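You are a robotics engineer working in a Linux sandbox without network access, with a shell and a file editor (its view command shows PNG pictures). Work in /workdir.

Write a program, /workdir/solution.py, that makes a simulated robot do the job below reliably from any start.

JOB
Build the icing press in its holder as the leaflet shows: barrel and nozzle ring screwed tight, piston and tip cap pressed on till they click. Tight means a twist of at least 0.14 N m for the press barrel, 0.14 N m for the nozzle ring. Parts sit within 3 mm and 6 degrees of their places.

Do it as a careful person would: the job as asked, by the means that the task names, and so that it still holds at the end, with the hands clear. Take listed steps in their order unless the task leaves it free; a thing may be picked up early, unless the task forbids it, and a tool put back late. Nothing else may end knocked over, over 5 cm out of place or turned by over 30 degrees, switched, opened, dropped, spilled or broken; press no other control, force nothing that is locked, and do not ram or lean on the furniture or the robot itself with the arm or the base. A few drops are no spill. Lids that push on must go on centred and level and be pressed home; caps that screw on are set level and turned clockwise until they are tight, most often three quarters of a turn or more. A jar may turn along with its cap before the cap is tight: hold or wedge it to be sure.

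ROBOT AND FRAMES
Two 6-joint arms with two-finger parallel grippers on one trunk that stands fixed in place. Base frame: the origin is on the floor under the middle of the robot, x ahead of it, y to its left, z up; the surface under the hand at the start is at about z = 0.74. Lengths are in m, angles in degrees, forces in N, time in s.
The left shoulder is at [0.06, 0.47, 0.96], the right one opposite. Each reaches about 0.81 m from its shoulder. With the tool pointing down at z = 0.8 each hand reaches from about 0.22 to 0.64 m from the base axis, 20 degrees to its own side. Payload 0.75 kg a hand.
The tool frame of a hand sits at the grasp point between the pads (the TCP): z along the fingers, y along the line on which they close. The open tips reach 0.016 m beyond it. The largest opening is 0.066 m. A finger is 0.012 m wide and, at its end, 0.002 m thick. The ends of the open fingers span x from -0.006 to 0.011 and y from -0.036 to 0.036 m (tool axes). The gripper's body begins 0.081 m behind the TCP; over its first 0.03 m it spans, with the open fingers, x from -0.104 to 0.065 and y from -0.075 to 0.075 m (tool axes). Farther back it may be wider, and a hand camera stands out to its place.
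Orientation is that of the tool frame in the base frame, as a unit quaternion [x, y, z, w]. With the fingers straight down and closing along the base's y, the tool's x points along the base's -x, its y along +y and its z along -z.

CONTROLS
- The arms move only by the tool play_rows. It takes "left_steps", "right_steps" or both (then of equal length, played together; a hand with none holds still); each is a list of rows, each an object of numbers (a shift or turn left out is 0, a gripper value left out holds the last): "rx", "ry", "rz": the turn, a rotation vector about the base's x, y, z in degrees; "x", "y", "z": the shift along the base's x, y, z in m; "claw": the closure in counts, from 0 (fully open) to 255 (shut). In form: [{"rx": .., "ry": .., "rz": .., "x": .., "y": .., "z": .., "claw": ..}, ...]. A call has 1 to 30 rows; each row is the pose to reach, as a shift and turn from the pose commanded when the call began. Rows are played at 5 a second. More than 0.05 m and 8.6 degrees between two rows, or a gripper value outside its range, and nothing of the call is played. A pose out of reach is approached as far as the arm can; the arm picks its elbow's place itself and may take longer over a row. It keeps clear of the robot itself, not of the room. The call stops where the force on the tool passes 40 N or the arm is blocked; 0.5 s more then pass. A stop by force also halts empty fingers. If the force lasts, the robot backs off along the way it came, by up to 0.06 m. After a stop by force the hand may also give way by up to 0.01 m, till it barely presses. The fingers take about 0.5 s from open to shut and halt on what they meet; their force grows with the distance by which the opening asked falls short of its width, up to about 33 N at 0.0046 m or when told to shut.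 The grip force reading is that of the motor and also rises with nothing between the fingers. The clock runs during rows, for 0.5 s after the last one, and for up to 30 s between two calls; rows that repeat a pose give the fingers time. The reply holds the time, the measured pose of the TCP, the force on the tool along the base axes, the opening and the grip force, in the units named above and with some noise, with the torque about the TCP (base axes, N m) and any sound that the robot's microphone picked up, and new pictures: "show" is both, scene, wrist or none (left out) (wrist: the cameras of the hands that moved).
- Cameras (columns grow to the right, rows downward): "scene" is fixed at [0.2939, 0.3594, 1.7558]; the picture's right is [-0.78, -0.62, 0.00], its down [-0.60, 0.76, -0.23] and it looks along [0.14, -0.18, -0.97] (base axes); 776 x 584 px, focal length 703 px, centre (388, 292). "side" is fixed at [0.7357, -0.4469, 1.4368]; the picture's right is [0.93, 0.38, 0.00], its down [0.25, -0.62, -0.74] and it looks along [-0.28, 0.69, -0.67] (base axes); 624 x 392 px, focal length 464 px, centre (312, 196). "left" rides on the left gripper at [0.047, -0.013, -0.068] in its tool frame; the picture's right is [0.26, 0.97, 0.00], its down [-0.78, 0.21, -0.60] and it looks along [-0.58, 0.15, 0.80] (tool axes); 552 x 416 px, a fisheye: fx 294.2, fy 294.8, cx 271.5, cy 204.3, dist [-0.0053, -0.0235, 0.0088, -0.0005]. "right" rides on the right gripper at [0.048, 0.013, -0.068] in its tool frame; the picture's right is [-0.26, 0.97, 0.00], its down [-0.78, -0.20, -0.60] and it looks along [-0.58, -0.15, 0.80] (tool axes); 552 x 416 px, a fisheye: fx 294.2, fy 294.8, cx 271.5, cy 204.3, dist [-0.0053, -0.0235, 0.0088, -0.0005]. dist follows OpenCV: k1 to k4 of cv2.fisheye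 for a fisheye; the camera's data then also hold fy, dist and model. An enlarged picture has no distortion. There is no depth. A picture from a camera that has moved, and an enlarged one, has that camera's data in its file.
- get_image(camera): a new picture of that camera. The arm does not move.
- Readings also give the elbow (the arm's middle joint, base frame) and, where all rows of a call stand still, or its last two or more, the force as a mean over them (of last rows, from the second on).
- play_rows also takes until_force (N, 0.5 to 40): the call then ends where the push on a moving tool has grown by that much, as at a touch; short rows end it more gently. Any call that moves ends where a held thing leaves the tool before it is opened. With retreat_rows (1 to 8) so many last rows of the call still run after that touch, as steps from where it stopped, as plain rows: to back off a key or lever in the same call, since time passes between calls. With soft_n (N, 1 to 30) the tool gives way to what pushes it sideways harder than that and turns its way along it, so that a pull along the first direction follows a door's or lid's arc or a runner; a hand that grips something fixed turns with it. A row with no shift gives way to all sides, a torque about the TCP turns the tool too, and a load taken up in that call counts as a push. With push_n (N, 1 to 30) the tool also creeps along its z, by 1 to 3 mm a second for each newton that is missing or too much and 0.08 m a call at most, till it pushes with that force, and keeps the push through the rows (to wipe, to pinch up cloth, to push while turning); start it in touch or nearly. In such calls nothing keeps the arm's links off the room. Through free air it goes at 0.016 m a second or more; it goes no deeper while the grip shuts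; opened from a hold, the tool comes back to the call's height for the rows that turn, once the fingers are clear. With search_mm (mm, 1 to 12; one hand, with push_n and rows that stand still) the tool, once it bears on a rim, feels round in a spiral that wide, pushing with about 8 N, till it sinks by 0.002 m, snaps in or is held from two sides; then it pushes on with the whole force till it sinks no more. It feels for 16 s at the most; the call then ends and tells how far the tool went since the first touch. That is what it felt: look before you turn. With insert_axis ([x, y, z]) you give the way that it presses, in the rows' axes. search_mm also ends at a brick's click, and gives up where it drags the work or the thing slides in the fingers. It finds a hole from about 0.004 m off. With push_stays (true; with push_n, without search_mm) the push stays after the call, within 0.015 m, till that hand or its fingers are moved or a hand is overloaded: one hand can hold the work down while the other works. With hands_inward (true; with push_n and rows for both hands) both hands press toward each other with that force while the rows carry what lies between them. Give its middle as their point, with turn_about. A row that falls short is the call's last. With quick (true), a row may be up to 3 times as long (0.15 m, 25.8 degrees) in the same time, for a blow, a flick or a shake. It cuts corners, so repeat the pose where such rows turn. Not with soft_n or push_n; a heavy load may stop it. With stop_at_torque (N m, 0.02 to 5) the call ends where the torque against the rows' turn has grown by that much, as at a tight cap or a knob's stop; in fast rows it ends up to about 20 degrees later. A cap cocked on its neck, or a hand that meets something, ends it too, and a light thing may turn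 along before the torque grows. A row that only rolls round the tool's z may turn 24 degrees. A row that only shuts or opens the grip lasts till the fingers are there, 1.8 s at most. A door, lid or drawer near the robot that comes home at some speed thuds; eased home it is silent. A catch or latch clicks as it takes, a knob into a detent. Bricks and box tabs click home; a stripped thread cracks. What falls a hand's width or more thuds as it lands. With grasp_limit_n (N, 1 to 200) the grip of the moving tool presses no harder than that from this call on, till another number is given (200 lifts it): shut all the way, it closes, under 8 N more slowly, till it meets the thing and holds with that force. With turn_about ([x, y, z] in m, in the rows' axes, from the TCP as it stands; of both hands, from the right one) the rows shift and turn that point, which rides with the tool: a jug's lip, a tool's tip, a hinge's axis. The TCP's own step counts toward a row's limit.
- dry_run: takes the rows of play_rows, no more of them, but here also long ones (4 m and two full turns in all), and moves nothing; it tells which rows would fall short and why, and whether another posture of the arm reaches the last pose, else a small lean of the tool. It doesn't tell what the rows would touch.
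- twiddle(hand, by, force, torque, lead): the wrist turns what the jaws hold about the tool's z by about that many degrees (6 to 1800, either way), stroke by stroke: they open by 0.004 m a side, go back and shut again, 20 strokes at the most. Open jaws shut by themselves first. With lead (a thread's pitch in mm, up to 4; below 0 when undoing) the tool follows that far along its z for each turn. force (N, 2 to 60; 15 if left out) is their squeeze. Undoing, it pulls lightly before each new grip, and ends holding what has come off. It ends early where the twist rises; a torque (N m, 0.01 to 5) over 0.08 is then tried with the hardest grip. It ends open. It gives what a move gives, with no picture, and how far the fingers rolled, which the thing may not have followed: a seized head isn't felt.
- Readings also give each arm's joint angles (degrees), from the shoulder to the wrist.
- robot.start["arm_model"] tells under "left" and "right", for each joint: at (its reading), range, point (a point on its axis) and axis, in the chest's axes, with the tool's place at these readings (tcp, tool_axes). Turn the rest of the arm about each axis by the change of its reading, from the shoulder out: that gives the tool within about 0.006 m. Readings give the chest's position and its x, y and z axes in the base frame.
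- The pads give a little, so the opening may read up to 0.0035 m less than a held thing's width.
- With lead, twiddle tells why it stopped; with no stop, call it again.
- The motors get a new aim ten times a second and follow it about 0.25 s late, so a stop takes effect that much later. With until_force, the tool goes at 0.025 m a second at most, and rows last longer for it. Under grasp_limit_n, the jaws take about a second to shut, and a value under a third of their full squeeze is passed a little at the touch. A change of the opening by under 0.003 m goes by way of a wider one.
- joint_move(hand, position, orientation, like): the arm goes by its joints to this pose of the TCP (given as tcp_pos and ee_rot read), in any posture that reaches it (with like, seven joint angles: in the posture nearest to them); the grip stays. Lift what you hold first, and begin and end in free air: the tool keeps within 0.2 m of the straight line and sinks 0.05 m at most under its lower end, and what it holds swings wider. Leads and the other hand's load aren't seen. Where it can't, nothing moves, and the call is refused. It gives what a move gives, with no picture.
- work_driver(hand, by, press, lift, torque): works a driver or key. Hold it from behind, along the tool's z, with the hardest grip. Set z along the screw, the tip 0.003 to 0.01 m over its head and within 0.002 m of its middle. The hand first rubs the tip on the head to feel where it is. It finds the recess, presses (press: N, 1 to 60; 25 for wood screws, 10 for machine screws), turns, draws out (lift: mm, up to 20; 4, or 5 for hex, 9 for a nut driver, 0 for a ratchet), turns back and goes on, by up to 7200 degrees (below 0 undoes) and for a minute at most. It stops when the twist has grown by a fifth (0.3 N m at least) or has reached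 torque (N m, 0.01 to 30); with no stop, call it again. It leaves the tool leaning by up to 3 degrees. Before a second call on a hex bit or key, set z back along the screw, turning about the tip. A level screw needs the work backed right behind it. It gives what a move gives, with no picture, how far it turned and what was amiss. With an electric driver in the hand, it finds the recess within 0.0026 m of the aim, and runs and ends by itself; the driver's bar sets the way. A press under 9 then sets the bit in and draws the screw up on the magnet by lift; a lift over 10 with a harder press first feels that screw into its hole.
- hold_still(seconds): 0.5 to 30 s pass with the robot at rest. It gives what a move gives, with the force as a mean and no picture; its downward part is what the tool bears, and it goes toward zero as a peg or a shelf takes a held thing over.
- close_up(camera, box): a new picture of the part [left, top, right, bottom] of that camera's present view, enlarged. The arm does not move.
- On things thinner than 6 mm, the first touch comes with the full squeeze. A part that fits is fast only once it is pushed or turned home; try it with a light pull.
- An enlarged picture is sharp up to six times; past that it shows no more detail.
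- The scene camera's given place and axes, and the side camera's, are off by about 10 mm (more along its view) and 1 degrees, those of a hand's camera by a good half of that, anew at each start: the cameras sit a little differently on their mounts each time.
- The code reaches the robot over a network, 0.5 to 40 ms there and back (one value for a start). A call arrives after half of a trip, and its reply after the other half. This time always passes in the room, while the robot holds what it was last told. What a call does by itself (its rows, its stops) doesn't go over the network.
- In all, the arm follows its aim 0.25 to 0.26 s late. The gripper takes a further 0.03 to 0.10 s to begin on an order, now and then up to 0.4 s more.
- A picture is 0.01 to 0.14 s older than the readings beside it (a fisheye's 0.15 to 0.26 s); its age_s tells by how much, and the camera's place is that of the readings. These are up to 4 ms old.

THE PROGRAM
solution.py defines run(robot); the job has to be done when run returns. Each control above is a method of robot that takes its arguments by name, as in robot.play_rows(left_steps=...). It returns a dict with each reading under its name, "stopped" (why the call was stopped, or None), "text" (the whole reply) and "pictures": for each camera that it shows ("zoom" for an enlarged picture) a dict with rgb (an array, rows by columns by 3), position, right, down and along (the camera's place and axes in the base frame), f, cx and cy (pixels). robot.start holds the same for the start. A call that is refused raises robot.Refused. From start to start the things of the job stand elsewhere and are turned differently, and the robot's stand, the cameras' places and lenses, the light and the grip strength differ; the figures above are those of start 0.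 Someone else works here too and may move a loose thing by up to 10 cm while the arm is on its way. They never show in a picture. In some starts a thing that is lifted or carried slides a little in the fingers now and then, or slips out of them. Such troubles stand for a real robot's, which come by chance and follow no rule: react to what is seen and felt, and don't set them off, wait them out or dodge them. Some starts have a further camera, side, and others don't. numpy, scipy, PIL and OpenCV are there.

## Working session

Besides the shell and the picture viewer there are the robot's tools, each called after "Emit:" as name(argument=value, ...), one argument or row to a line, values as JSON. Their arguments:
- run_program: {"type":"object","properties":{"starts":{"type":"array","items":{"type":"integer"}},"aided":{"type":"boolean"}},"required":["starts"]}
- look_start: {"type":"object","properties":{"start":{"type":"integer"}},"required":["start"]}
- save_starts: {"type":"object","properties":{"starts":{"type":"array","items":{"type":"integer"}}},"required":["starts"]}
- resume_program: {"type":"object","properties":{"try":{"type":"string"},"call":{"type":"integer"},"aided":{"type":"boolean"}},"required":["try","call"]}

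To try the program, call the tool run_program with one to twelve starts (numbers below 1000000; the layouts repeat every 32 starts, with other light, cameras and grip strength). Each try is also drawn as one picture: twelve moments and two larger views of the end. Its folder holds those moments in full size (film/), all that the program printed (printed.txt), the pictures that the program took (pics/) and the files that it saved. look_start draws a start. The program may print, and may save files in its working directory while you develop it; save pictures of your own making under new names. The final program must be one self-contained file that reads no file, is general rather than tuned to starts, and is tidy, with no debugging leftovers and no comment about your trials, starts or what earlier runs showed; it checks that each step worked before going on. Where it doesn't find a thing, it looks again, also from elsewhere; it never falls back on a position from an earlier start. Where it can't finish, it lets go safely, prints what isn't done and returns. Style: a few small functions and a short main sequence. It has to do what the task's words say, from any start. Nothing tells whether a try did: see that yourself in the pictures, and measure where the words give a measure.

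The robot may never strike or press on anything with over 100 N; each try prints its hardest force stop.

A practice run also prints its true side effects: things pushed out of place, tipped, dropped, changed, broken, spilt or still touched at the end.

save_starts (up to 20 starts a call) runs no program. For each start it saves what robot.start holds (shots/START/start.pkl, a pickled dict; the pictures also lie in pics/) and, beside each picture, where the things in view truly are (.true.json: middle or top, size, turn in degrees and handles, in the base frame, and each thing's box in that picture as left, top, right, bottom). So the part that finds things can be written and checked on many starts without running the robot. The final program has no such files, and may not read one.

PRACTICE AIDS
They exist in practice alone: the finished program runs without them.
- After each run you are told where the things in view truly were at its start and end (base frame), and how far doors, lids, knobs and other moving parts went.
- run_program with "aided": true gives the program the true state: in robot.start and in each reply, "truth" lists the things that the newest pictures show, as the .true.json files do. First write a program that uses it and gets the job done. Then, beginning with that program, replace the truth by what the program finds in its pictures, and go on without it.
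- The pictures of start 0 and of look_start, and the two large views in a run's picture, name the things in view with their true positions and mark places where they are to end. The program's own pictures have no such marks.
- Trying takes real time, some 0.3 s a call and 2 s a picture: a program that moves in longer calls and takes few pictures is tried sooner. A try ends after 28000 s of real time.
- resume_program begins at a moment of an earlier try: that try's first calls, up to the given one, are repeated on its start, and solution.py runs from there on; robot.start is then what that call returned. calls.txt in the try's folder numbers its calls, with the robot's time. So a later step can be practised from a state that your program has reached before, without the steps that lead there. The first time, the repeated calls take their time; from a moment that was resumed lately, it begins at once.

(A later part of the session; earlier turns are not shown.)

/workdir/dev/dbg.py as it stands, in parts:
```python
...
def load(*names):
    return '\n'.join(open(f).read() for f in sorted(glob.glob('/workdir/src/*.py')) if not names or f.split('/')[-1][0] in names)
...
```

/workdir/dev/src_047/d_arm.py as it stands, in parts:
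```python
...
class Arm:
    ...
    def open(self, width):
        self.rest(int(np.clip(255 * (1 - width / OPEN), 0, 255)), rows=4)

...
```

View /workdir/runs/047_start279/film.png

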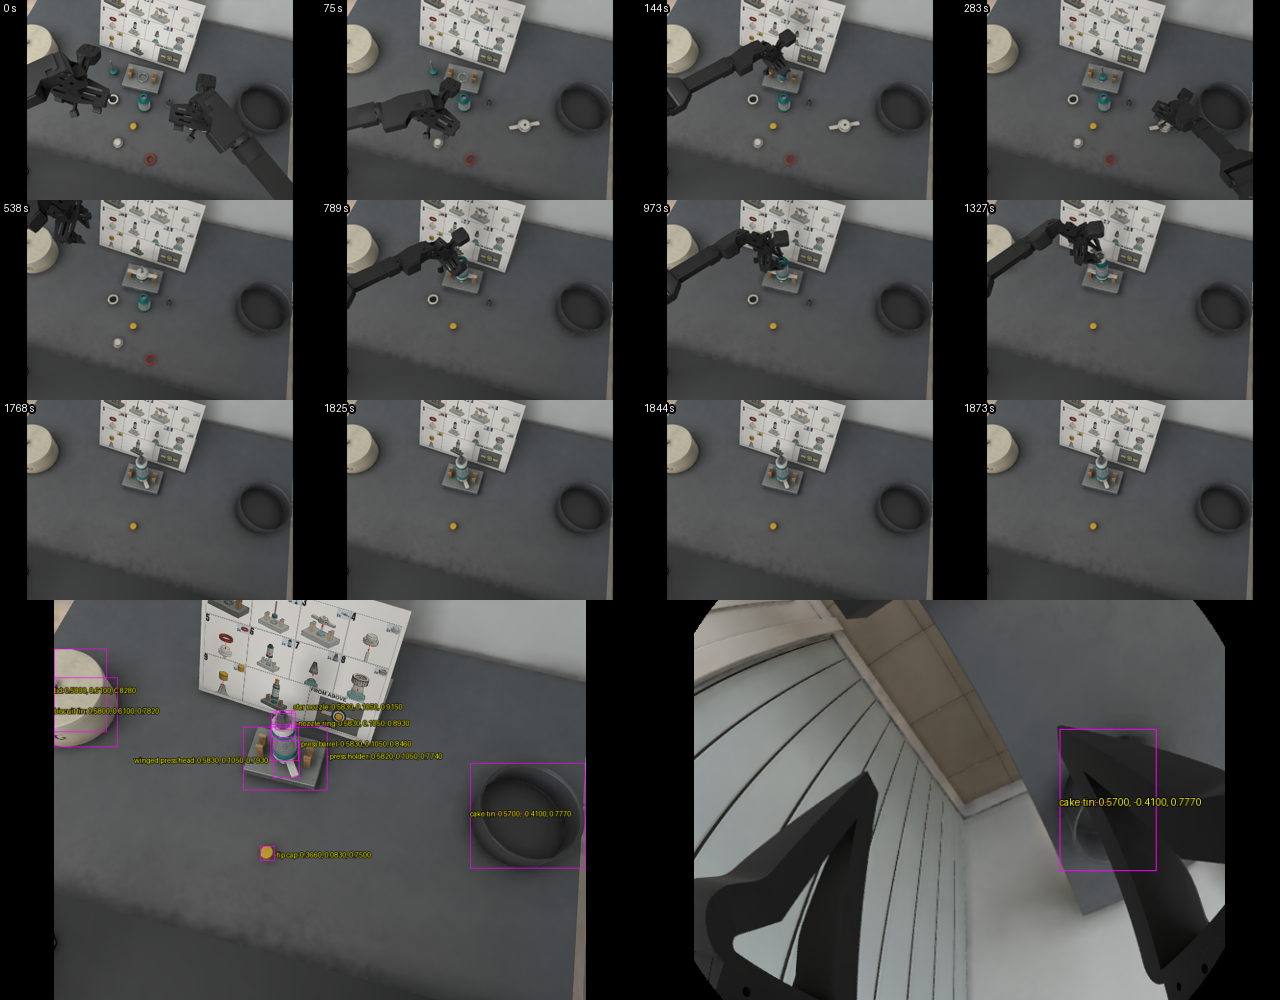

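```bash
cd /workdir && cat src/h_steps.py
```

```text
# ---------------------------------------------------------------- handling

THREAD, PITCH = 6 * MM, 3 * MM
TIGHT, SNUG, PRESS = 0.36, 0.22, 15
NUDGES = round_axis(0.55 * MM * np.sqrt(np.arange(-1, 11).clip(0)), 0, 2.4 * np.arange(12))
WIGGLE = (0, -1, -2, -1, 0, 1, 2, 1)


def slide_to(arm, goal, step=8 * MM, within=1.2 * MM):
    """Takes the tool straight up or down to the pose, in short corrected steps."""
    height = arm.tool.place[2] - goal[2, 3]
    for rest in np.linspace(height, 0, 2 + int(abs(height) / step))[1:]:
        arm.settle(arm.leaned(up(rest) @ goal), within, 4)


def behold(bench, arm, thing, *bases):
    """Looks at a thing and at what it goes on, and a little round about if they are not just where they should be."""
    if thing.parent is arm.tool and arm.width < 2 * MM:
        raise Setback(f"the {thing.name} has slipped out")
    views = bench.look(arm, thing, *bases)
    needed = [thing] + [bench.holder] * (bool(bases) and bench.holder.in_sight > 100)
    if any(body.seen < 0.55 for body in needed):
        for body in needed:
            if body.seen < 0.55 and not body.parent:
                for _, T in slide_body(views[0], body, [body.T], 25 * MM, 1.5 * MM, None, arm.hand):
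                    refit(views, body, T, bench.leeway(body), bench.known() + arm.hand)
        views = bench.look(arm, thing, *bases)
    fallen = not thing.parent and (thing.fell or not thing.stands)
    if fallen and thing.name in ("head", "piston", "ring", "cap") and reverse(views, thing, bench.known() + arm.hand):
        raise Setback(f"the {thing.name} lies the other way round")
    for body in needed:
        if body.seen < (0.45 if body.parent or body is bench.holder else 0.33):
            raise Setback(f"the {body.name} is not where it should be")


def headroom(bench, thing, T):
    """How far the fingertips have to rise from this pose to be over the thing and all that stands with it."""
    there = [other for other in bench.things.values() if norm((other.place - thing.place)[:2]) < 15 * MM]
    return max(corners(other)[:, 2].max() for other in there) - apply(T, TIP)[2] + 5 * MM * abs(T[2, 0])


def approach(bench, arm, thing, hold):
    """Brings the open fingers over a thing and looks at it; hold gives the tool's pose from where the thing is seen."""
    for other in bench.arms:
        if other is not arm:
            park(bench, other)
    arm.point, over = TIP, headroom(bench, thing, hold())
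    arm.open(handle(thing).width + SPARE)
    travel(bench, arm, stand_off(bench, arm, up(over + 45 * MM) @ hold(), thing.place))
    behold(bench, arm, thing)
    travel(bench, arm, up(over + 18 * MM) @ hold())
    arm.settle(up(over + 15 * MM) @ hold(), 2 * MM)
    behold(bench, arm, thing)


def grip(arm, thing, goal, force):
    """Shuts the fingers on a thing at this pose, and anew a little higher if they have caught a wider rim."""
    width = handle(thing).width
    for lift in (0, 1.2 * MM, 2.4 * MM):
        arm.settle(up(lift) @ goal, 0.7 * MM)
        arm.rest(255, rows=4, grasp_limit_n=force)
        if arm.width < (width - 4.5 * MM if thing.stands else 2 * MM):
            break
        if arm.width < width + 3 * MM or not thing.stands:
            return
        arm.open(width + SPARE)
    raise Setback(f"the fingers have not got the {thing.name}")


def take(bench, arm, thing, hold):
    """Picks a thing up; a round one that stands is taken from the planned side, however it is seen to be turned."""
    planned = pose(-thing.place) @ thing.T

    def goal():
        return (pose(thing.place) @ planned if thing.stands and thing.name != "head" else thing.T) @ hold

    approach(bench, arm, thing, goal)
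    slide_to(arm, up(2 * MM) @ goal())
    grip(arm, thing, goal(), 20)
    thing.home = thing.home if thing.parent else thing.T
    bench.pick(arm, thing)
    slide_to(arm, up(30 * MM) @ arm.tool.T, 16 * MM, 3 * MM)
    if thing.stands:
        behold(bench, arm, thing)


def lower(arm, goal, part, rest, force):
    """Lets the held part down toward the tool's goal. If it catches above rest, it is wiggled under a growing push."""
    centre, push, phase = apply(goal, arm.point), 0.0, 0
    height = -arm.miss(goal)[0][2]
    while (push < (force if height > rest or force > PRESS else 1) and height > -6 * MM and phase < 60
           and not arm.clicked):
        wiggle = (1.5 if part.name == "head" and height < 28 * MM else 12) * DEG
        turned = up(height) @ pose(centre, (0, 0, wiggle * WIGGLE[phase % len(WIGGLE)])) @ pose(-centre) @ goal
        arm.bear(turned if arm.reaches(turned) else goal, (2 if push > 0.4 else 3) * MM, push)
        before, height = height, -arm.miss(goal)[0][2]
        if before - height > 0.7 * MM:
            push /= 2
        else:
            push, phase = 0.5 + 1.125 * push, phase + (height > rest)


def bring(bench, arm, thing, seat, entry):
    """Lines the held thing up over its seat, just above where it enters, and lets it down, anew if it catches."""
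    heading = best_heading(bench, arm, thing, upright(seat.T), max(entry + 25 * MM, RISE))
    fastening, arm.clicked = PARTS[thing.name].fastening, False
    rest, force = {None: (1.6 * MM, 7), "screw": (THREAD + 1.8 * MM, 7), "press": (3 * MM, PRESS + 3)}[fastening]

    def goal(height):
        arm.point = thing.local[:3, 3]
        return arm.leaned(up(height) @ upright(seat.T) @ heading @ inv(thing.local))

    travel(bench, arm, stand_off(bench, arm, goal(entry + 25 * MM), seat.place))
    behold(bench, arm, thing, seat.parent)
    travel(bench, arm, goal(entry + 14 * MM))
    for count, nudge in enumerate(NUDGES):
        arm.settle(goal(entry + 6 * MM), 1.5 * MM)
        behold(bench, arm, thing, seat.parent)
        arm.settle(pose(nudge) @ goal(entry + 2 * MM))
        lower(arm, pose(nudge) @ goal(0), PARTS[thing.name], rest, force + count / 2)
        arm.relax()
        if not arm.clicked:
            behold(bench, arm, thing)
        entry = max(thing.place[2] - seat.place[2], 0)
        if arm.clicked if fastening == "press" else entry < rest + 0.25 * MM * count:
            return
    raise Setback(f"the {thing.name} does not go home")


def let_go(bench, arm, thing):
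    arm.point = TIP
    arm.open(arm.width + SPARE)
    slide_to(arm, up(headroom(bench, thing, arm.tool.T) + 15 * MM) @ arm.tool.T, within=2 * MM)
    behold(bench, arm, thing)


def sits(thing, above=1.8 * MM, askew=5 * DEG):
    """Whether a part was last seen on its seat, no more than so far above it and askew."""
    part = PARTS[thing.name]
    return bool(thing.parent and thing.parent.name == part.base and norm(thing.local[:2, 3]) < 5 * MM
                and -3 * MM < thing.local[2, 3] - part.seat < above and thing.T[2, 2] > np.cos(askew))


def fetch(bench, part):
    """Brings a part onto its seat, by way of the table if need be."""
    thing, base = bench.things[part.name], bench.things[part.base]
    seat = Frame(up(part.seat), base)
    built = [other for other in bench.known() if other.parent and other is not thing]
    entry = max([5 * MM] + [other.place[2] + HEIGHT[other.name] - seat.place[2] for other in built])
    for _ in range(6):
        if thing.stands:
            arm, hold, place = plan_carry(bench, thing, upright(seat.T), max(entry + 25 * MM, RISE))
        else:
            arm, hold, place = plan_turn(bench, thing)
        take(bench, arm, thing, hold)
        if place is None:
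            bring(bench, arm, thing, seat, entry)
            bench.release(thing, base)
            if part.fastening == "press":
                bench.tick_off(thing)
            return let_go(bench, arm, thing)
        put_down(bench, arm, thing, place)


def put_down(bench, arm, thing, place):
    """Sets the held thing down on the table; if that is upright, turned as suits the arm."""
    arm.point, arm.clicked = TIP, False
    if place[2, 2] > np.cos(2 * DEG):
        place = place @ best_heading(bench, arm, thing, place, RISE)
    travel(bench, arm, up(25 * MM) @ place @ inv(thing.local))
    bench.look(arm, thing)
    slide_to(arm, up(8 * MM) @ place @ inv(thing.local), within=2 * MM)
    lower(arm, place @ inv(thing.local), PARTS[thing.name], 1.5 * MM, 3)
    arm.relax()
    bench.release(thing, None)
    thing.home = thing.T
    let_go(bench, arm, thing)


def stroke(arm, start, axis, sweep):
    """Turns the tool clockwise round an upright axis, bearing lightly on the work. Tells whether that is tight."""
    turn, snug, tight = 0.0, 0, 0
    arm.point = apply(inv(start), (*axis[:2], apply(start, TIP)[2]))
    while turn < sweep:
        turn = min(turn + (1 if tight else 12 if turn and arm.twisting() < 0.15 else 3.5) * DEG, sweep)
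        goal = pose(axis, (0, 0, -turn)) @ pose(-axis) @ start
        goal[2, 3] = arm.tool.place[2] - 0.3 * MM
        arm.glide([arm.joints_for(goal)], arm.push_for([0, 0, -4]))
        shift, lean = arm.miss(goal)
        arm.correct(shift * [1, 1, 0], lean * [1, 1, 0])
        snug, tight = (snug + 1) * (arm.twisting() > SNUG), (tight + 1) * (arm.twisting() > TIGHT)
        if tight > 1 or snug > 11 or arm.twisting() > 1.5 * TIGHT:
            return True
    return False


def screw(bench, part):
    """Turns a part that sits on its thread, stroke by stroke, till it is down and tight."""
    thing, tight = bench.things[part.name], 0
    arm, tilt, first, sweep = plan_strokes(bench, thing)

    def axis():
        return thing.place + (bench.holder.place - thing.place) * [0.5, 0.5, 0]

    def hold(turn=first):
        return pose(axis()) @ grasp(part, tilt, turn)

    approach(bench, arm, thing, hold)
    slide_to(arm, up(2 * MM) @ hold())
    for _ in range(2 + int(1000 * DEG / sweep)):
        grip(arm, thing, hold(), 30)
        tight = min(tight + 1, 3) * stroke(arm, hold(), axis(), sweep)
        arm.relax()
        arm.open(part.width + SPARE)
        thing.local[2, 3] = max(thing.local[2, 3] - PITCH * sweep / (2 * np.pi), part.seat)
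        behold(bench, arm, thing)
        if tight and sits(thing, (0.8 + 0.5 * tight) * MM):
            bench.tick_off(thing)
            return let_go(bench, arm, thing)
        back = (twist(hold() @ inv(arm.tool.T))[5] + 5 * DEG) % (2 * np.pi)
        for turn in np.linspace(first - back, first, 2 + int(back * (0.5 + 10 * abs(tilt))))[1:]:
            arm.settle(hold(turn), 2 * MM, 2)
    raise Setback(f"the {part.name} does not get tight")


def withdraw(bench, arm):
    """Puts back what the hand still holds, and takes it clear. A part lost over the press may have fallen onto it."""
    arm.relax()
    for thing in bench.held(arm) if arm.width > 2 * MM else ():
        with contextlib.suppress(Setback):
            put_down(bench, arm, thing, thing.home)
    for thing in bench.held(arm):
        base = bench.things[PARTS[thing.name].base]
        if norm((thing.place - base.place)[:2]) < 25 * MM and base.rides_on(bench.holder):
            thing.put(base.T @ up(PARTS[thing.name].seat + 2 * MM), base)
            thing.seen = 1
        else:
            bench.lose(thing)
    arm.open(arm.width + SPARE)
    park(bench, arm)
    arm.reset_aim(arm.joints_for(parked(arm)))


def retreat(bench):
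    """Withdraws both arms, anew if one is stopped on its way."""
    for arm in bench.arms:
        for _ in range(4):
            with contextlib.suppress(Setback, bench.robot.Refused):
                withdraw(bench, arm)
                break


def inspect(bench, thing):
    """Looks from close by at a part on the press, and gives the arm that did so and its pose for gripping that part."""
    part, points = PARTS[thing.name], obstacles(bench, [thing])
    arm, hold = min(((arm, grasp(part, tilt, turn)) for arm in bench.arms for tilt in TILTS for turn in TURNS),
                    key=lambda one: strain(one[0], pose(thing.place) @ one[1], part.width + SPARE, points, RISE))
    approach(bench, arm, thing, lambda: pose(thing.place) @ hold)
    return arm, hold


def make_room(bench, thing):
    """Finds loose things anew that were missed in passing, and moves later parts that the press would shut in."""
    missed = [other for other in bench.known() if not other.parent and other.in_sight > 60 and other.seen < 0.2]
    if missed:
        survey(bench, missed)
    for other in bench.known():
        waiting = not other.parent and other not in (thing, bench.holder) and other.stands
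        if waiting and (plan := plan_clearing(bench, other)):
            arm, hold, place = plan
            take(bench, arm, other, hold)
            put_down(bench, arm, other, place)


def attempt(bench, part):
    thing = bench.things[part.name]
    if thing.parent:
        inspect(bench, thing)
    make_room(bench, thing)
    leeway = (THREAD + 5 * MM, 15 * DEG) if part.fastening == "screw" else ()
    if part.fastening == "press" or not sits(thing, *leeway):
        fetch(bench, part)
    if part.fastening == "screw" and sits(thing, *leeway):
        screw(bench, part)
    elif not part.fastening and sits(thing):
        bench.tick_off(thing)


def mount(bench, part):
    """Does one step of the leaflet, starting it afresh after a setback."""
    thing = bench.things[part.name]
    for _ in range(10):
        try:
            attempt(bench, part)
        except Setback as setback:
            print(f"{setback}; trying again")
            retreat(bench)
            if thing.parent and thing.seen < 0.45 and thing not in bench.done:
                bench.lose(thing)
            survey(bench, [thing, bench.holder])
        if thing in bench.done:
            return
    raise Setback(f"the {part.name} could not be fitted")


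def centre(bench):
    """Nudges the finished press back to the middle of its holder if the work has pushed it aside."""
    ring, head = bench.things["ring"], bench.things["head"]
    arm, hold = inspect(bench, ring)
    for allowed in np.array([1.4, 1.5, 1.7, 2, 2.7]) * MM:
        behold(bench, arm, ring, head)
        aside = (head.place - bench.holder.place) * [1, 1, 0]
        if norm(aside) < allowed:
            return
        slide_to(arm, up(2 * MM) @ pose(ring.place) @ hold)
        grip(arm, ring, pose(ring.place) @ hold, 20)
        arm.settle(pose(-aside) @ arm.tool.T, tries=4)
        arm.relax()
        let_go(bench, arm, ring)
    raise Setback("the press sits off the middle of its holder")


def get_ready(bench):
    for arm in bench.arms:
        views = [View(bench.robot.start["pictures"][arm.side], arm.camera)]
        for outward in (-25 * DEG, 15 * DEG):
            arm.reset_aim(arm.joints_for(parked(arm, outward)))
            views.append(bench.picture(arm.side, arm.camera))
        find_mount(arm, views)
    survey(bench, bench.things.values())


def run(robot):
    bench, to_do = Bench(robot), [*PARTS, "final check"]
    try:
        get_ready(bench)
        for part in PARTS.values():
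            mount(bench, part)
            print(f"{to_do.pop(0)}: fitted")
        centre(bench)
        print("the press is built")
    except (Setback, robot.Refused) as trouble:
        print(f"{trouble}; not done: {', '.join(to_do)}")
    retreat(bench)
```

```bash
cd /workdir && head -3 runs/047_start279/calls.txt | cut -c1-250; grep -n -E "get_image|close_up|grasp_limit" runs/047_start279/calls.txt | cut -c1-140 | tail -130; cat dev/pc.py
```

```text
1 1.8 s joint_move
2 1.9 s get_image
3 3.4 s joint_move
668:668 856.5 s close_up
698:698 895.5 s get_image
699:699 895.8 s close_up
728:728 934.6 s get_image
729:729 935.0 s close_up
763:763 976.7 s get_image
764:764 977.1 s close_up
793:793 1015.6 s get_image
794:794 1015.9 s close_up
831:831 1059.8 s get_image
832:832 1060.2 s close_up
867:867 1103.2 s get_image
868:868 1103.6 s close_up
899:899 1142.9 s get_image
900:900 1143.3 s close_up
911:911 1153.3 s get_image
912:912 1153.4 s close_up
917:917 1170.5 s get_image
918:918 1171.0 s close_up
924:924 1179.9 s get_image
925:925 1180.3 s close_up
952:952 1201.9 s get_image
953:953 1202.0 s close_up
956:956 1210.1 s get_image
957:957 1210.2 s close_up
958:958 1210.3 s close_up
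966:966 1219.3 s get_image
967:967 1219.3 s close_up
968:968 1219.4 s close_up
988:988 1238.1 s get_image
989:989 1238.4 s close_up
999:999 1247.0 s get_image
1000:1000 1247.1 s close_up
1005:1005 1262.5 s get_image
1006:1006 1262.9 s close_up
1010:1010 1269.7 s get_image
1011:1011 1269.8 s close_up
1025:1025 1280.5 s get_image
1026:1026 1280.5 s close_up
1030:1030 1293.6 s get_image
1031:1031 1294.0 s close_up
1032:1032 1294.0 s close_up
1037:1037 1303.5 s get_image
1038:1038 1303.6 s close_up
1039:1039 1303.6 s close_up
1041:1041 1304.5 s get_image
1042:1042 1304.5 s close_up
1043:1043 1304.6 s close_up
1080:1080 1344.3 s get_image
1081:1081 1344.7 s close_up
1087:1087 1351.0 s get_image
1088:1088 1351.4 s close_up
1089:1089 1351.5 s close_up
1101:1101 1363.8 s get_image
1102:1102 1364.2 s close_up
1112:1112 1372.8 s get_image
1113:1113 1372.9 s close_up
1118:1118 1384.8 s get_image
1119:1119 1385.2 s close_up
1125:1125 1393.2 s get_image
1126:1126 1393.3 s close_up
1161:1161 1427.4 s get_image
1162:1162 1427.8 s close_up
1187:1187 1460.1 s get_image
1188:1188 1460.5 s close_up
1222:1222 1499.7 s get_image
1223:1223 1500.1 s close_up
1253:1253 1535.6 s get_image
1254:1254 1536.0 s close_up
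1285:1285 1571.2 s get_image
1286:1286 1571.6 s close_up
1311:1311 1603.6 s get_image
1312:1312 1604.0 s close_up
1314:1314 1604.9 s get_image
1315:1315 1605.3 s close_up
1348:1348 1643.8 s get_image
1349:1349 1644.2 s close_up
1376:1376 1677.3 s get_image
1377:1377 1677.6 s close_up
1404:1404 1711.1 s get_image
1405:1405 1711.5 s close_up
1429:1429 1742.7 s get_image
1430:1430 1743.2 s close_up
1432:1432 1745.2 s get_image
1433:1433 1745.3 s close_up
1443:1443 1768.3 s get_image
1444:1444 1768.8 s close_up
1445:1445 1768.9 s close_up
1446:1446 1773.6 s close_up
1447:1447 1774.0 s close_up
1448:1448 1774.4 s close_up
1449:1449 1774.8 s close_up
1450:1450 1775.2 s close_up
1451:1451 1775.6 s close_up
1458:1458 1784.5 s get_image
1459:1459 1785.0 s close_up
1460:1460 1785.1 s close_up
1461:1461 1785.5 s close_up
1468:1468 1795.2 s get_image
1469:1469 1795.7 s close_up
1470:1470 1795.8 s close_up
1471:1471 1796.2 s close_up
1478:1478 1805.3 s get_image
1479:1479 1805.8 s close_up
1480:1480 1805.9 s close_up
1481:1481 1806.3 s close_up
1488:1488 1815.4 s get_image
1489:1489 1815.7 s close_up
1490:1490 1815.8 s close_up
1491:1491 1816.2 s close_up
1498:1498 1825.2 s get_image
1499:1499 1825.5 s close_up
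1500:1500 1825.7 s close_up
1501:1501 1826.0 s close_up
1508:1508 1834.4 s get_image
1509:1509 1834.8 s close_up
1510:1510 1835.0 s close_up
1511:1511 1835.3 s close_up
1518:1518 1844.3 s get_image
1519:1519 1844.8 s close_up
1520:1520 1844.9 s close_up
1521:1521 1845.4 s close_up
1528:1528 1854.5 s get_image
1529:1529 1855.0 s close_up
1530:1530 1855.1 s close_up
1531:1531 1855.6 s close_up
1538:1538 1865.8 s get_image
1539:1539 1866.3 s close_up
1540:1540 1866.4 s close_up
1541:1541 1866.8 s close_up
# pc.py RUN call call ... -> montage of the pictures taken at these calls
import sys,glob,os,cv2,numpy as np
run=sys.argv[1].replace('_','_start')
files=sorted([x for x in glob.glob(f'/workdir/runs/{run}/pics/*.png')],key=lambda x:int(os.path.basename(x).split('_')[0]))
calls=[int(l.split()[0]) for l in open(f'/workdir/runs/{run}/calls.txt') if 'get_image' in l or 'close_up' in l]
at=dict(zip(calls[::-1],files[::-1]));ims=[]
for c in map(int,sys.argv[2:]):
    im=cv2.imread(at[c]);k=420/max(im.shape[:2]);im=cv2.warpAffine(im,np.array([[k,0,0],[0,k,0]]),(420,420));cv2.putText(im,str(c),(5,20),0,.6,(0,255,255),2);ims.append(im)
while len(ims)%3 and len(ims)>3: ims.append(0*ims[0])
cv2.imwrite('/workdir/view/a.png',np.vstack([np.hstack(ims[i:i+3]) for i in range(0,len(ims),3)]))
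```

```bash
cd /workdir && python dev/pc.py 047_279 1101 1125 1161 1187 1222 1253 1285 1311 1348 1376 1404 1429 && ls runs/047_start279/film
```

```text
00_0s.png
01_75s.png
02_144s.png
03_283s.png
04_538s.png
05_789s.png
06_973s.png
07_1327s.png
08_1768s.png
09_1825s.png
10_1844s.png
11_1873s.png
```

View /workdir/view/a.png

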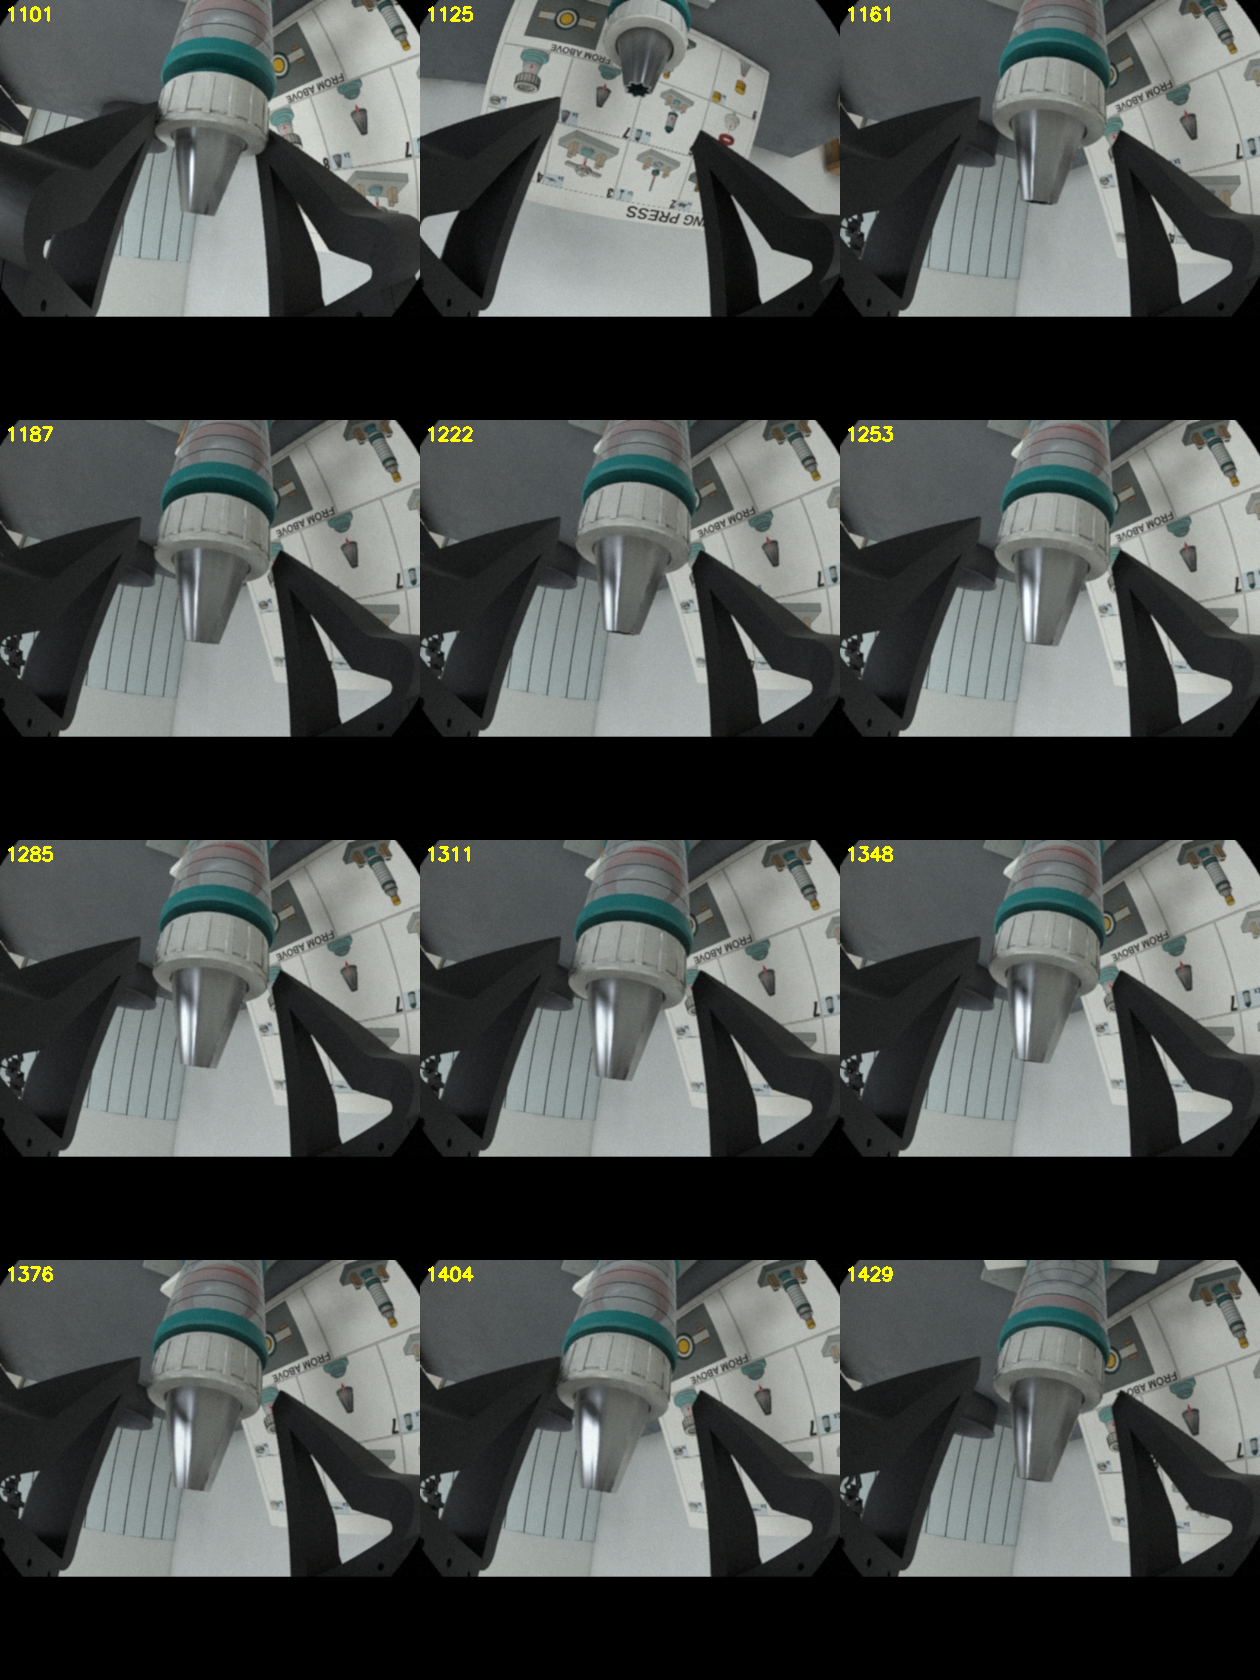

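```bash
cd /workdir && python - <<'E'
import glob,os,json,numpy as np
run='047_start279'
files=sorted(glob.glob(f'runs/{run}/pics/*.png'),key=lambda x:int(os.path.basename(x).split('_')[0]))
L=[l.split() for l in open(f'runs/{run}/calls.txt')]
calls=[(int(l[0]),l[3]) for l in L if l[3] in('get_image','close_up')]
for (c,k),f in list(zip(calls[::-1],files[::-1]))[::-1]:
    if k=='get_image' and 1080<c<1450:
        j=json.load(open(f[:-4]+'.json'));print(c,os.path.basename(f),np.round(j['position'],4),np.round(j['along'],3))
print([ (l[0],l[1],l[3]) for l in L[1372:1434]])
E
cat src/b_things.py | head -150; cat src/d_arm.py
```

```text
1087 1145_left.png [0.5343 0.1783 0.9595] [ 0.502 -0.822 -0.269]
1101 1159_left.png [0.5452 0.1814 0.9609] [ 0.389 -0.883 -0.263]
1112 1170_left.png [0.5444 0.1809 1.015 ] [ 0.391 -0.886 -0.249]
1118 1176_left.png [0.4507 0.0804 1.0529] [ 0.929  0.158 -0.334]
1125 1183_left.png [0.4983 0.0893 1.0221] [ 0.927  0.163 -0.337]
1161 1220_left.png [0.5483 0.177  0.9718] [ 0.414 -0.841 -0.349]
1187 1246_left.png [0.5472 0.1779 0.9645] [ 0.417 -0.842 -0.341]
1222 1282_left.png [0.5476 0.1777 0.9689] [ 0.406 -0.842 -0.356]
1253 1313_left.png [0.5466 0.1806 0.9652] [ 0.408 -0.84  -0.358]
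1285 1346_left.png [0.5476 0.1802 0.9635] [ 0.407 -0.843 -0.351]
1311 1372_left.png [0.5463 0.1809 0.9591] [ 0.416 -0.838 -0.354]
1314 1375_left.png [0.5461 0.1811 0.9593] [ 0.415 -0.838 -0.354]
1348 1410_left.png [0.5484 0.1837 0.9659] [ 0.413 -0.837 -0.358]
1376 1438_left.png [0.5486 0.1817 0.9622] [ 0.418 -0.838 -0.352]
1404 1466_left.png [0.55   0.1841 0.9614] [ 0.415 -0.837 -0.357]
1429 1492_left.png [0.5468 0.181  0.9415] [ 0.406 -0.84  -0.359]
1432 1495_left.png [0.5471 0.1811 0.9417] [ 0.407 -0.84  -0.359]
1443 1506_scene.png [ 0.1392 -0.0695  1.6974] [ 0.356  0.093 -0.93 ]
[('1373', '1674.9', 'play_rows'), ('1374', '1676.5', 'play_rows'), ('1375', '1677.2', 'play_rows'), ('1376', '1677.3', 'get_image'), ('1377', '1677.6', 'close_up'), ('1378', '1679.8', 'play_rows'), ('1379', '1680.6', 'play_rows'), ('1380', '1681.9', 'play_rows'), ('1381', '1683.3', 'play_rows'), ('1382', '1684.6', 'play_rows'), ('1383', '1686.1', 'play_rows'), ('1384', '1687.4', 'play_rows'), ('1385', '1688.2', 'play_rows'), ('1386', '1689.5', 'play_rows'), ('1387', '1690.9', 'play_rows'), ('1388', '1692.3', 'play_rows'), ('1389', '1693.0', 'play_rows'), ('1390', '1693.8', 'play_rows'), ('1391', '1694.5', 'play_rows'), ('1392', '1695.3', 'play_rows'), ('1393', '1697.1', 'play_rows'), ('1394', '1698.1', 'play_rows'), ('1395', '1699.8', 'play_rows'), ('1396', '1701.6', 'play_rows'), ('1397', '1703.2', 'play_rows'), ('1398', '1704.7', 'play_rows'), ('1399', '1706.5', 'play_rows'), ('1400', '1708.0', 'play_rows'), ('1401', '1708.8', 'play_rows'), ('1402', '1710.3', 'play_rows'), ('1403', '1711.1', 'play_rows'), ('1404', '1711.1', 'get_image'), ('1405', '1711.5', 'close_up'), ('1406', '1713.9', 'play_rows'), ('1407', '1714.6', 'play_rows'), ('1408', '1716.0', 'play_rows'), ('1409', '1717.3', 'play_rows'),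 ('1410', '1718.7', 'play_rows'), ('1411', '1720.1', 'play_rows'), ('1412', '1721.4', 'play_rows'), ('1413', '1722.2', 'play_rows'), ('1414', '1723.5', 'play_rows'), ('1415', '1725.1', 'play_rows'), ('1416', '1726.4', 'play_rows'), ('1417', '1727.2', 'play_rows'), ('1418', '1728.5', 'play_rows'), ('1419', '1729.5', 'play_rows'), ('1420', '1731.2', 'play_rows'), ('1421', '1732.8', 'play_rows'), ('1422', '1734.4', 'play_rows'), ('1423', '1736.1', 'play_rows'), ('1424', '1737.9', 'play_rows'), ('1425', '1739.6', 'play_rows'), ('1426', '1740.4', 'play_rows'), ('1427', '1741.9', 'play_rows'), ('1428', '1742.7', 'play_rows'), ('1429', '1742.7', 'get_image'), ('1430', '1743.2', 'close_up'), ('1431', '1745.2', 'play_rows'), ('1432', '1745.2', 'get_image'), ('1433', '1745.3', 'close_up'), ('1434', '1747.3', 'play_rows')]


# ---------------------------------------------------------------- the things of the job

SOFT = -0.01
SOLIDS = {
    "holder": [box((-80, 80), (-55, 55), (1.9, 23.65), 2.8),
               Lathe((21.4, 23.7, 0), (21.4, 28.4, -0.5), (17.85, 28.4, -0.5), (17.85, 23.7, 0)),
               *(box((44.05 * s, 60.05 * s), (-15.9, 15.9), (21, 55.85), 1.6) for s in (1, -1)),
               *(Block([(s * x, t * y, z) for x in (44.05, 60.05)
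                        for y, z in ((7.8, 54), (16.1, 54), (16.1, 68), (10.2, 68))], -1)
                 for s in (1, -1) for t in (1, -1))],
    "plunger": [Lathe((0, 0.9, 0), (17, 0.9, 0), (17, 16.2, 1.3), (4, 16.2, SOFT), (4, 95.5, SOFT), (2.8, 98, 0),
                      (0, 98, 0))],
    "head": [Lathe((4.4, 0, 0), (25.9, 0, SOFT), (27, 1.1, 0), (27, 9, 0), (26, 10, SOFT), (20.5, 10, SOFT),
                   (20.5, 18.5, 0), (19.1, 20, SOFT), (5.9, 20, SOFT), (4.4, 18.6, 0), (4.4, 0, 0)),
             box((-64, 64), (-8, 8), (0.5, 9), 1.9)],
    "piston": [Lathe((0, 9, 0), (4.4, 9, SOFT), (4.4, 0, 0.5), (18.55, 0, SOFT), (19.55, 1, 0), (19.55, 8.1, 0),
                     (13.55, 8.1, 0), (13.55, 16, SOFT), (12.05, 20, 0), (0, 20, 0))],
    "seal": [Lathe((14.3, 4, 0), (14.3, 1.2, 0), (20.3, 1.2, 0), (20.3, 6.8, 0), (19.1, 8, SOFT), (15.5, 8, SOFT),
                   (14.3, 6.8, 0), (14.3, 4, 0))],
    "barrel": [Lathe((0, 80, 0), (22, 80, SOFT), (22, 0, 0.5), (25.9, 0, SOFT), (27, 1.15, 0), (27, 13.3, 0),
                     (26, 14.4, SOFT), (23.95, 14.4, 0), (23.95, 83.4, SOFT),
                     (25, 83.4, 0), (25, 89.2, 0), (24.1, 90.1, SOFT), (16.5, 90.1, SOFT), (16.5, 101.2, 0),
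                     (15.7, 102, SOFT), (12.55, 102, SOFT), (12.55, 105.2, 0), (11.7, 106, SOFT), (9.7, 106, SOFT),
                     (8.9, 105.2, 0), (8.9, 90, SOFT), (0, 90, 0))],
    "nozzle": [Lathe((0, 12, 0), (13, 12, SOFT), (13, 0, 0.5), (15.5, 0, SOFT), (16.25, 0.75, 0), (16.25, 3.8, 0.8),
                     (14.3, 3.8, SOFT), (14.3, 11.2, SOFT), (6.55, 40, 0)),
               Star(5.9, 0.78, 40.1, 1), Star(4.93, 0.65, 40.1, -1)],
    "ring": [Lathe((18, 8, 0), (18, 0, 0.5), (21.15, 0, SOFT), (22.1, 0.95, 0), (22.1, 18.05, 0.6),
                   (14.8, 18.05, 0.5), (14.8, 15.85, 0), (18, 15.85, SOFT), (18, 8, 0))],
    "cap": [Lathe((0, 17, 0), (10.6, 17, 0.5), (10.6, 0, 0.5), (12.1, 0, SOFT), (13, 0.9, 0), (13, 19.9, 1.4),
                  (0, 19.9, 0))],
}
CLUTTER = {
    "leaflet": [Block([(x, y, z) for y in (-210, 210) for x, z in ((-96, 3), (-92, 0), (55, 265), (59, 262))], SOFT)],
    "biscuit tin": [Lathe((0, 0, 0), (98, 0, 0), (98, 71, SOFT), (101, 71, 0), (101, 87, 0), (0, 87, 0))],
    "cake tin": [Lathe((0, 0, 0), (101, 0, 0), (104, 75, 0), (99, 75, 0), (98, 3, 0), (0, 3, 0))],
}
HEIGHT = {name: max(solid.corner[:, 2].max() for solid in solids) for name, solids in (SOLIDS | CLUTTER).items()}

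# In the leaflet's order: width and height at which the fingertips take it, what it sits on, how high,
# and how it is made fast.
Part = namedtuple("Part", "name width grip base seat fastening")
PARTS = {name: Part(name, width * MM, grip * MM, base, seat * MM, how) for name, width, grip, base, seat, how in (
    ("plunger", 8, 72, "holder", 24, None),
    ("head", 41, 12, "holder", 56, None),
    ("piston", 27, 10, "plunger", 89, "press"),
    ("seal", 40.6, 2, "piston", 9, None),
    ("barrel", 48, 72, "head", 10, "screw"),
    ("nozzle", 28.6, 5.5, "barrel", 102, None),
    ("ring", 44.2, 4, "barrel", 91, "screw"),
    ("cap", 26, 4, "nozzle", 25, "press"))}

# A part that has fallen over: width and height at which it is pinched, by how many degrees the fingers may be askew,
# a tilt from which it rights itself, and the tilts at which it comes to rest.
Fallen = namedtuple("Fallen", "width grip skew tilts")
FALLEN = {name: Fallen(width * MM, grip * MM, skew, np.array(tilts) * DEG) for name, width, grip, skew, *tilts in (
    ("plunger", 8, 50, 45, 15, 99),
    ("head", 54, 5, 30, 70, 180),
    ("piston", 39, 4.5, 30, 35, 122, 180),
    ("seal", 40.6, 4, 30, 30, 90),
    ("barrel", 48, 60, 15, 8, 92),
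    ("nozzle", 31.5, 7, 45, 20, 105),
    ("ring", 44.2, 9, 30, 15, 90, 180),
    ("cap", 26, 10, 30, 15, 90, 180))}


# ---------------------------------------------------------------- the arms

UPPER, FORE, HAND = 0.30585, 0.3, 0.19975
SENSE, CRANK = {"left": [-1, 1, 1, -1, 1, -1], "right": 1}, np.array([0, 11.228, -11.228, 0, 0, 0]) * DEG
LOWEST, HIGHEST = np.array([[-165, -85, 16, -165, 14, -166], [165, 79, 160, 165, 121, 166]]) * DEG
SLACK = np.array([0.19, 0.62, 0.42, 0.12, 0.1, 0.18]) * DEG
STIFFNESS = np.array([200, 200, 240, 55, 80, 30])
OPEN, TIP = 66 * MM, np.array([4.3, 0, 16]) * MM
FINGER = ((-0.8, 16, (0, 1.05)), (9.4, 16, (0, 1.05)), (-23.15, -48, (6.07, 28.3)), (22.4, -48, (6.07, 28.3)))
KNUCKLE = ((0, -32, 21), (20, -32, 21), (33, -47, 26), (33, -81, 27), (0, -81, 27))
FINGERS = {s: [Block([(x, s * y, z) for x, z, ys in FINGER for y in ys], SOFT)] for s in (1, -1)}
KNUCKLES = {s: [Block([(x, s * y, z) for x, z, thick in KNUCKLE for y in (2, thick)]),
                box((-29, 20), (2 * s, 27 * s), (-81, -46))] for s in (1, -1)}


class Setback(Exception):
    """A step did not work out."""


def links(shoulder, q):
    """Poses of the upper arm, the forearm and the tool."""
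    upper = pose(shoulder, (0, 0, q[0])) @ pitched(q[1])
    fore = upper @ pose((0, 0, UPPER), (0, q[2], 0))
    return upper, fore, fore @ pose((0, 0, FORE), (0, 0, q[3])) @ pitched(q[4]) @ pose((0, 0, HAND), (0, 0, q[5]))


def joints(shoulder, T):
    """Joint angles, elbow up, for a pose of the tool; one out of reach is approached."""
    wrist = T[:3, 3] - HAND * T[:3, 2] - shoulder
    elbow = np.arccos(min((wrist @ wrist - UPPER ** 2 - FORE ** 2) / (2 * UPPER * FORE), np.cos(12 * DEG)))
    lift = np.arctan2(norm(wrist[:2]), wrist[2]) - np.arctan2(FORE * np.sin(elbow), UPPER + FORE * np.cos(elbow))
    swing = np.arctan2(wrist[1], wrist[0])
    R = (yawed(swing) @ pitched(lift + elbow)).T @ T
    return np.array([swing, lift, elbow, np.arctan2(R[1, 2], R[0, 2]), np.arccos(R[2, 2].clip(-1, 1)),
                     np.arctan2(R[2, 1], -R[2, 0])])


def levers(shoulder, q, point):
    """How a point of the tool shifts, and how the tool turns, with each joint (columns)."""
    upper, fore, tool = links(shoulder, q)
    wrist = apply(fore, (0, 0, FORE))
    axes = np.array([(0, 0, 1), upper[:3, 1], fore[:3, 1], fore[:3, 2], (fore @ yawed(q[3]))[:3, 1], tool[:3, 2]])
    return np.c_[np.cross(axes, point - np.array([shoulder, shoulder, fore[:3, 3], wrist, wrist, wrist])), axes].T


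def stride(a, b):
    """The step between two postures as a share of the longest that a row may make."""
    step = twist(inv(links((0, 0, 0), a)[2]) @ links((0, 0, 0), b)[2])
    return max(norm(step[:3]) / 0.047, norm(step[3:]) / (8.2 * DEG))


def sag(q):
    """How far the arm's weight bends each joint away from its aim."""
    fore = FORE * np.sin(q[1] + q[2]) + 0.4 * HAND * np.sin(q[1] + q[2] + q[4])
    return np.array([0, 2.3 * (fore + UPPER * np.sin(q[1])), 1.9 * fore, 0, 0, 0]) * DEG


def derivative(T, varied):
    """Twists that lead from a pose to each of several poses, per 1e-4 of whatever was varied."""
    return np.array([twist(inv(T) @ other) for other in varied]).T / 1e-4


class Arm:
    """One arm. It learns from its camera how the tool's true pose differs from the read one, and steers by that."""

    ERROR = np.r_[[2.5 * DEG] * 6, 0.7, 0.7, [25 * MM] * 2, 12 * MM, [1 * MM] * 3, [0.5 * DEG] * 3]
    DRIFT = np.r_[[0.22 * DEG] * 6, 0, 0, [0.9 * MM] * 3, [0] * 6]

    def __init__(self, robot, side):
        self.robot, self.side, start = robot, side, robot.start
        self.shoulder = np.add(start["chest position"], start["arm_model"][side]["point"][1])
        self.error, self.error_doubt = 0 * self.ERROR, np.diag(self.ERROR ** 2)
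        self.tool, self.point, self.trim, self.lean = Frame(pose()), TIP, np.zeros(6), np.zeros(6)
        self.q = self.aim = self.meant = None
        self.clicked, self.balked = False, []
        self.fingers = [Frame(pose(), self.tool, FINGERS[s], "finger") for s in (1, -1)]
        self.hand = self.fingers + [Frame(pose(), finger, KNUCKLES[s]) for finger, s in zip(self.fingers, (1, -1))]
        self.read(start)
        self.camera = Frame(inv(self.tool.T) @ camera_pose(start["pictures"][side]), self.tool)

    def true_pose(self, q, error=None):
        e = self.error if error is None else error
        bent = q + e[:6] + np.r_[0, e[6:8], 0, 0, 0] * sag(q)
        return links(self.shoulder + e[8:11], bent)[2] @ pose(e[11:14], e[14:])

    def joints_for(self, T):
        """The readings at which the tool truly has this pose."""
        e = self.error
        q = bent = joints(self.shoulder + e[8:11], T @ inv(pose(e[11:14], e[14:]))) - e[:6]
        for _ in range(2):
            q = bent - np.r_[0, e[6:8], 0, 0, 0] * sag(q)
        return q

    def reaches(self, T):
        """Whether the tool can go on to this pose within the joints' ranges, and without swinging round."""
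        q = self.joints_for(T)
        return bool(((LOWEST < q) & (q < HIGHEST) & (abs(q - self.q) < 90 * DEG)).all())

    def leaned(self, T):
        """The pose, leaned about the working point by the few degrees that the elbow may need to reach it."""
        point = apply(T, self.point)
        for _ in range(7):
            if self.joints_for(T)[2] < LOWEST[2]:
                T = pose(point, DEG * unit(np.cross(self.shoulder - point, T[:3, 2]))) @ pose(-point) @ T
        return T

    def doubt(self):
        slopes = self.error_slopes()
        return slopes @ self.error_doubt @ slopes.T

    def error_slopes(self):
        varied = [self.true_pose(self.q, self.error + 1e-4 * e) for e in np.eye(len(self.error))]
        return derivative(self.true_pose(self.q), varied)

    def learn(self):
        """Takes the tool's freshly fitted pose into the error model."""
        for _ in range(3):
            gain = self.error_doubt @ self.error_slopes().T @ inv(self.doubt())
            self.error = self.error + gain @ twist(inv(self.true_pose(self.q)) @ self.tool.T)
        self.error_doubt = self.error_doubt - gain @ (self.doubt() - self.tool.doubt - doubt(0.3, 0.1)) @ gain.T

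    def read(self, reply):
        q = np.delete(reply[f"{self.side}_joint angles"], 2) * SENSE[self.side] * DEG + CRANK
        T = links(self.shoulder, q)[2]
        q += np.linalg.pinv(levers(self.shoulder, q, T[:3, 3])[:3]) @ (reply[f"{self.side}_tcp_pos"] - T[:3, 3])
        if self.q is not None:
            self.error_doubt = self.error_doubt + np.diag(self.DRIFT ** 2) * min(norm(q - self.q), 1)
        self.q, self.width = q, reply[f"{self.side}_gripper_width"]
        self.clicked |= any(sound in (reply.get("heard") or "") for sound in ("snap", "click"))
        self.force, self.torque = np.array(reply[f"{self.side}_ft_force"]), np.array(reply[f"{self.side}_ft_torque"])
        self.tool.put(self.true_pose(q))
        for finger, s in zip(self.fingers, (1, -1)):
            finger.local = pose((0, s * self.width / 2, 0))
        if reply["stopped"]:
            self.aim, self.meant = q - sag(q), q
            self.balk(reply["stopped"])

    def balk(self, why):
        """Gives a move up, and notes the posture so that another one is preferred next time."""
        self.balked.append(self.q)
        raise Setback(f"{self.side} arm: {why}")

    def reset_aim(self, q):
        """A move by the joints, after which the commanded pose is known."""
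        T = links(self.shoulder, q)[2]
        self.read(self.robot.joint_move(hand=self.side, position=T[:3, 3].tolist(),
                                        orientation=Rotation.from_matrix(T[:3, :3]).as_quat().tolist()))
        self.aim, self.meant = q, self.q

    def play(self, aims, claw=None, **options):
        """Commands these joint angles one after the other."""
        for first in range(0, len(aims), 30):
            start, rows = links(self.shoulder, self.aim)[2], []
            for self.aim in aims[first:first + 30]:
                T = links(self.shoulder, self.aim)[2]
                step = np.r_[T[:3, 3] - start[:3, 3], twist(T @ inv(start))[3:] / DEG]
                rows.append(dict(zip(("x", "y", "z", "rx", "ry", "rz"), step.tolist())))
            rows = rows if claw is None else [row | {"claw": claw} for row in rows]
            self.read(self.robot.play_rows(**{f"{self.side}_steps": rows}, **options))

    def glide(self, path, push=0.0, claw=None, **options):
        """Goes through these readings, aiming ahead of them by what weight and friction take, and by push."""
        aims = [self.aim]
        for q in np.add(path, self.trim):
            way = q - self.meant
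            self.lean = (self.lean + way / (0.06 * DEG)).clip(-1, 1)
            count = 1 + int(max(abs(way)[:3].sum() / 3.6, abs(way).sum() / 8) / DEG)
            aims += [(p - sag(p) + SLACK * self.lean + push).clip(LOWEST - 2 * DEG, HIGHEST + 2 * DEG)
                     for p in np.linspace(self.meant, q, count + 1)[1:]]
            self.meant = q
        aims = [q for a, b in itertools.pairwise(aims) for q in np.linspace(a, b, 2 + int(stride(a, b)))[1:]]
        self.play(aims, claw, **options)

    def miss(self, goal):
        """The shift of the working point, and the turn, that are left to this pose of the tool."""
        return apply(goal, self.point) - apply(self.tool.T, self.point), twist(goal @ inv(self.tool.T))[3:]

    def levers(self):
        return levers(self.shoulder, self.q, apply(links(self.shoulder, self.q)[2], self.point))

    def correct(self, shift, turn):
        turn = turn - turn.clip(-0.25 * DEG, 0.25 * DEG)
        step = np.linalg.solve(self.levers(), np.r_[shift, turn])
        self.trim = (self.trim + 0.6 * step).clip(-DEG, DEG)

    def settle(self, goal, within=0.4 * MM, tries=10):
        """Corrects in free air till the working point is in line with the goal."""
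        for _ in range(tries):
            self.glide([self.joints_for(goal)])
            shift, turn = self.miss(goal)
            if norm(shift * [1, 1, 0.5]) < within and norm(turn) < 0.4 * DEG + 12 * within:
                return
            if self.force[2] > 14 and shift[2] < -3 * MM:
                self.balk("the hand meets something")
            self.correct(shift, turn)
        if norm(shift) > 12 * MM:
            self.balk("it falls short")

    def rest(self, claw=None, rows=1, **options):
        """Takes the lead over friction out of the aim, so that the arm stands still."""
        self.lean *= 0
        self.glide([self.meant - self.trim] * rows, claw=claw, **options)

    def relax(self):
        """Aims where the arm is, so that it pushes no longer."""
        self.meant = self.q + self.trim
        self.rest()

    def open(self, width):
        self.rest(int(np.clip(255 * (1 - width / OPEN), 0, 255)), rows=4)

    def push_for(self, force):
        """By how much the aim has to lead for the working point to exert this force."""
        return force @ self.levers()[:3] / STIFFNESS

    def bear(self, goal, sink, force):
        """One step in touch with the work: in line with the goal, a little lower, and pushing down with the force."""
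        goal = up(-self.miss(goal)[0][2] - sink) @ goal
        self.meant = self.q + self.trim
        self.glide([self.joints_for(goal)], self.push_for([0, 0, -force]))
        shift, turn = self.miss(goal)
        self.correct(shift * [0.5, 0.5, 0], turn * [0.5, 0.5, 0])

    def twisting(self):
        """The torque about the upright through the working point with which the work resists a clockwise turn."""
        return (self.torque - np.cross(self.tool.T[:3, :3] @ self.point, self.force))[2]
```

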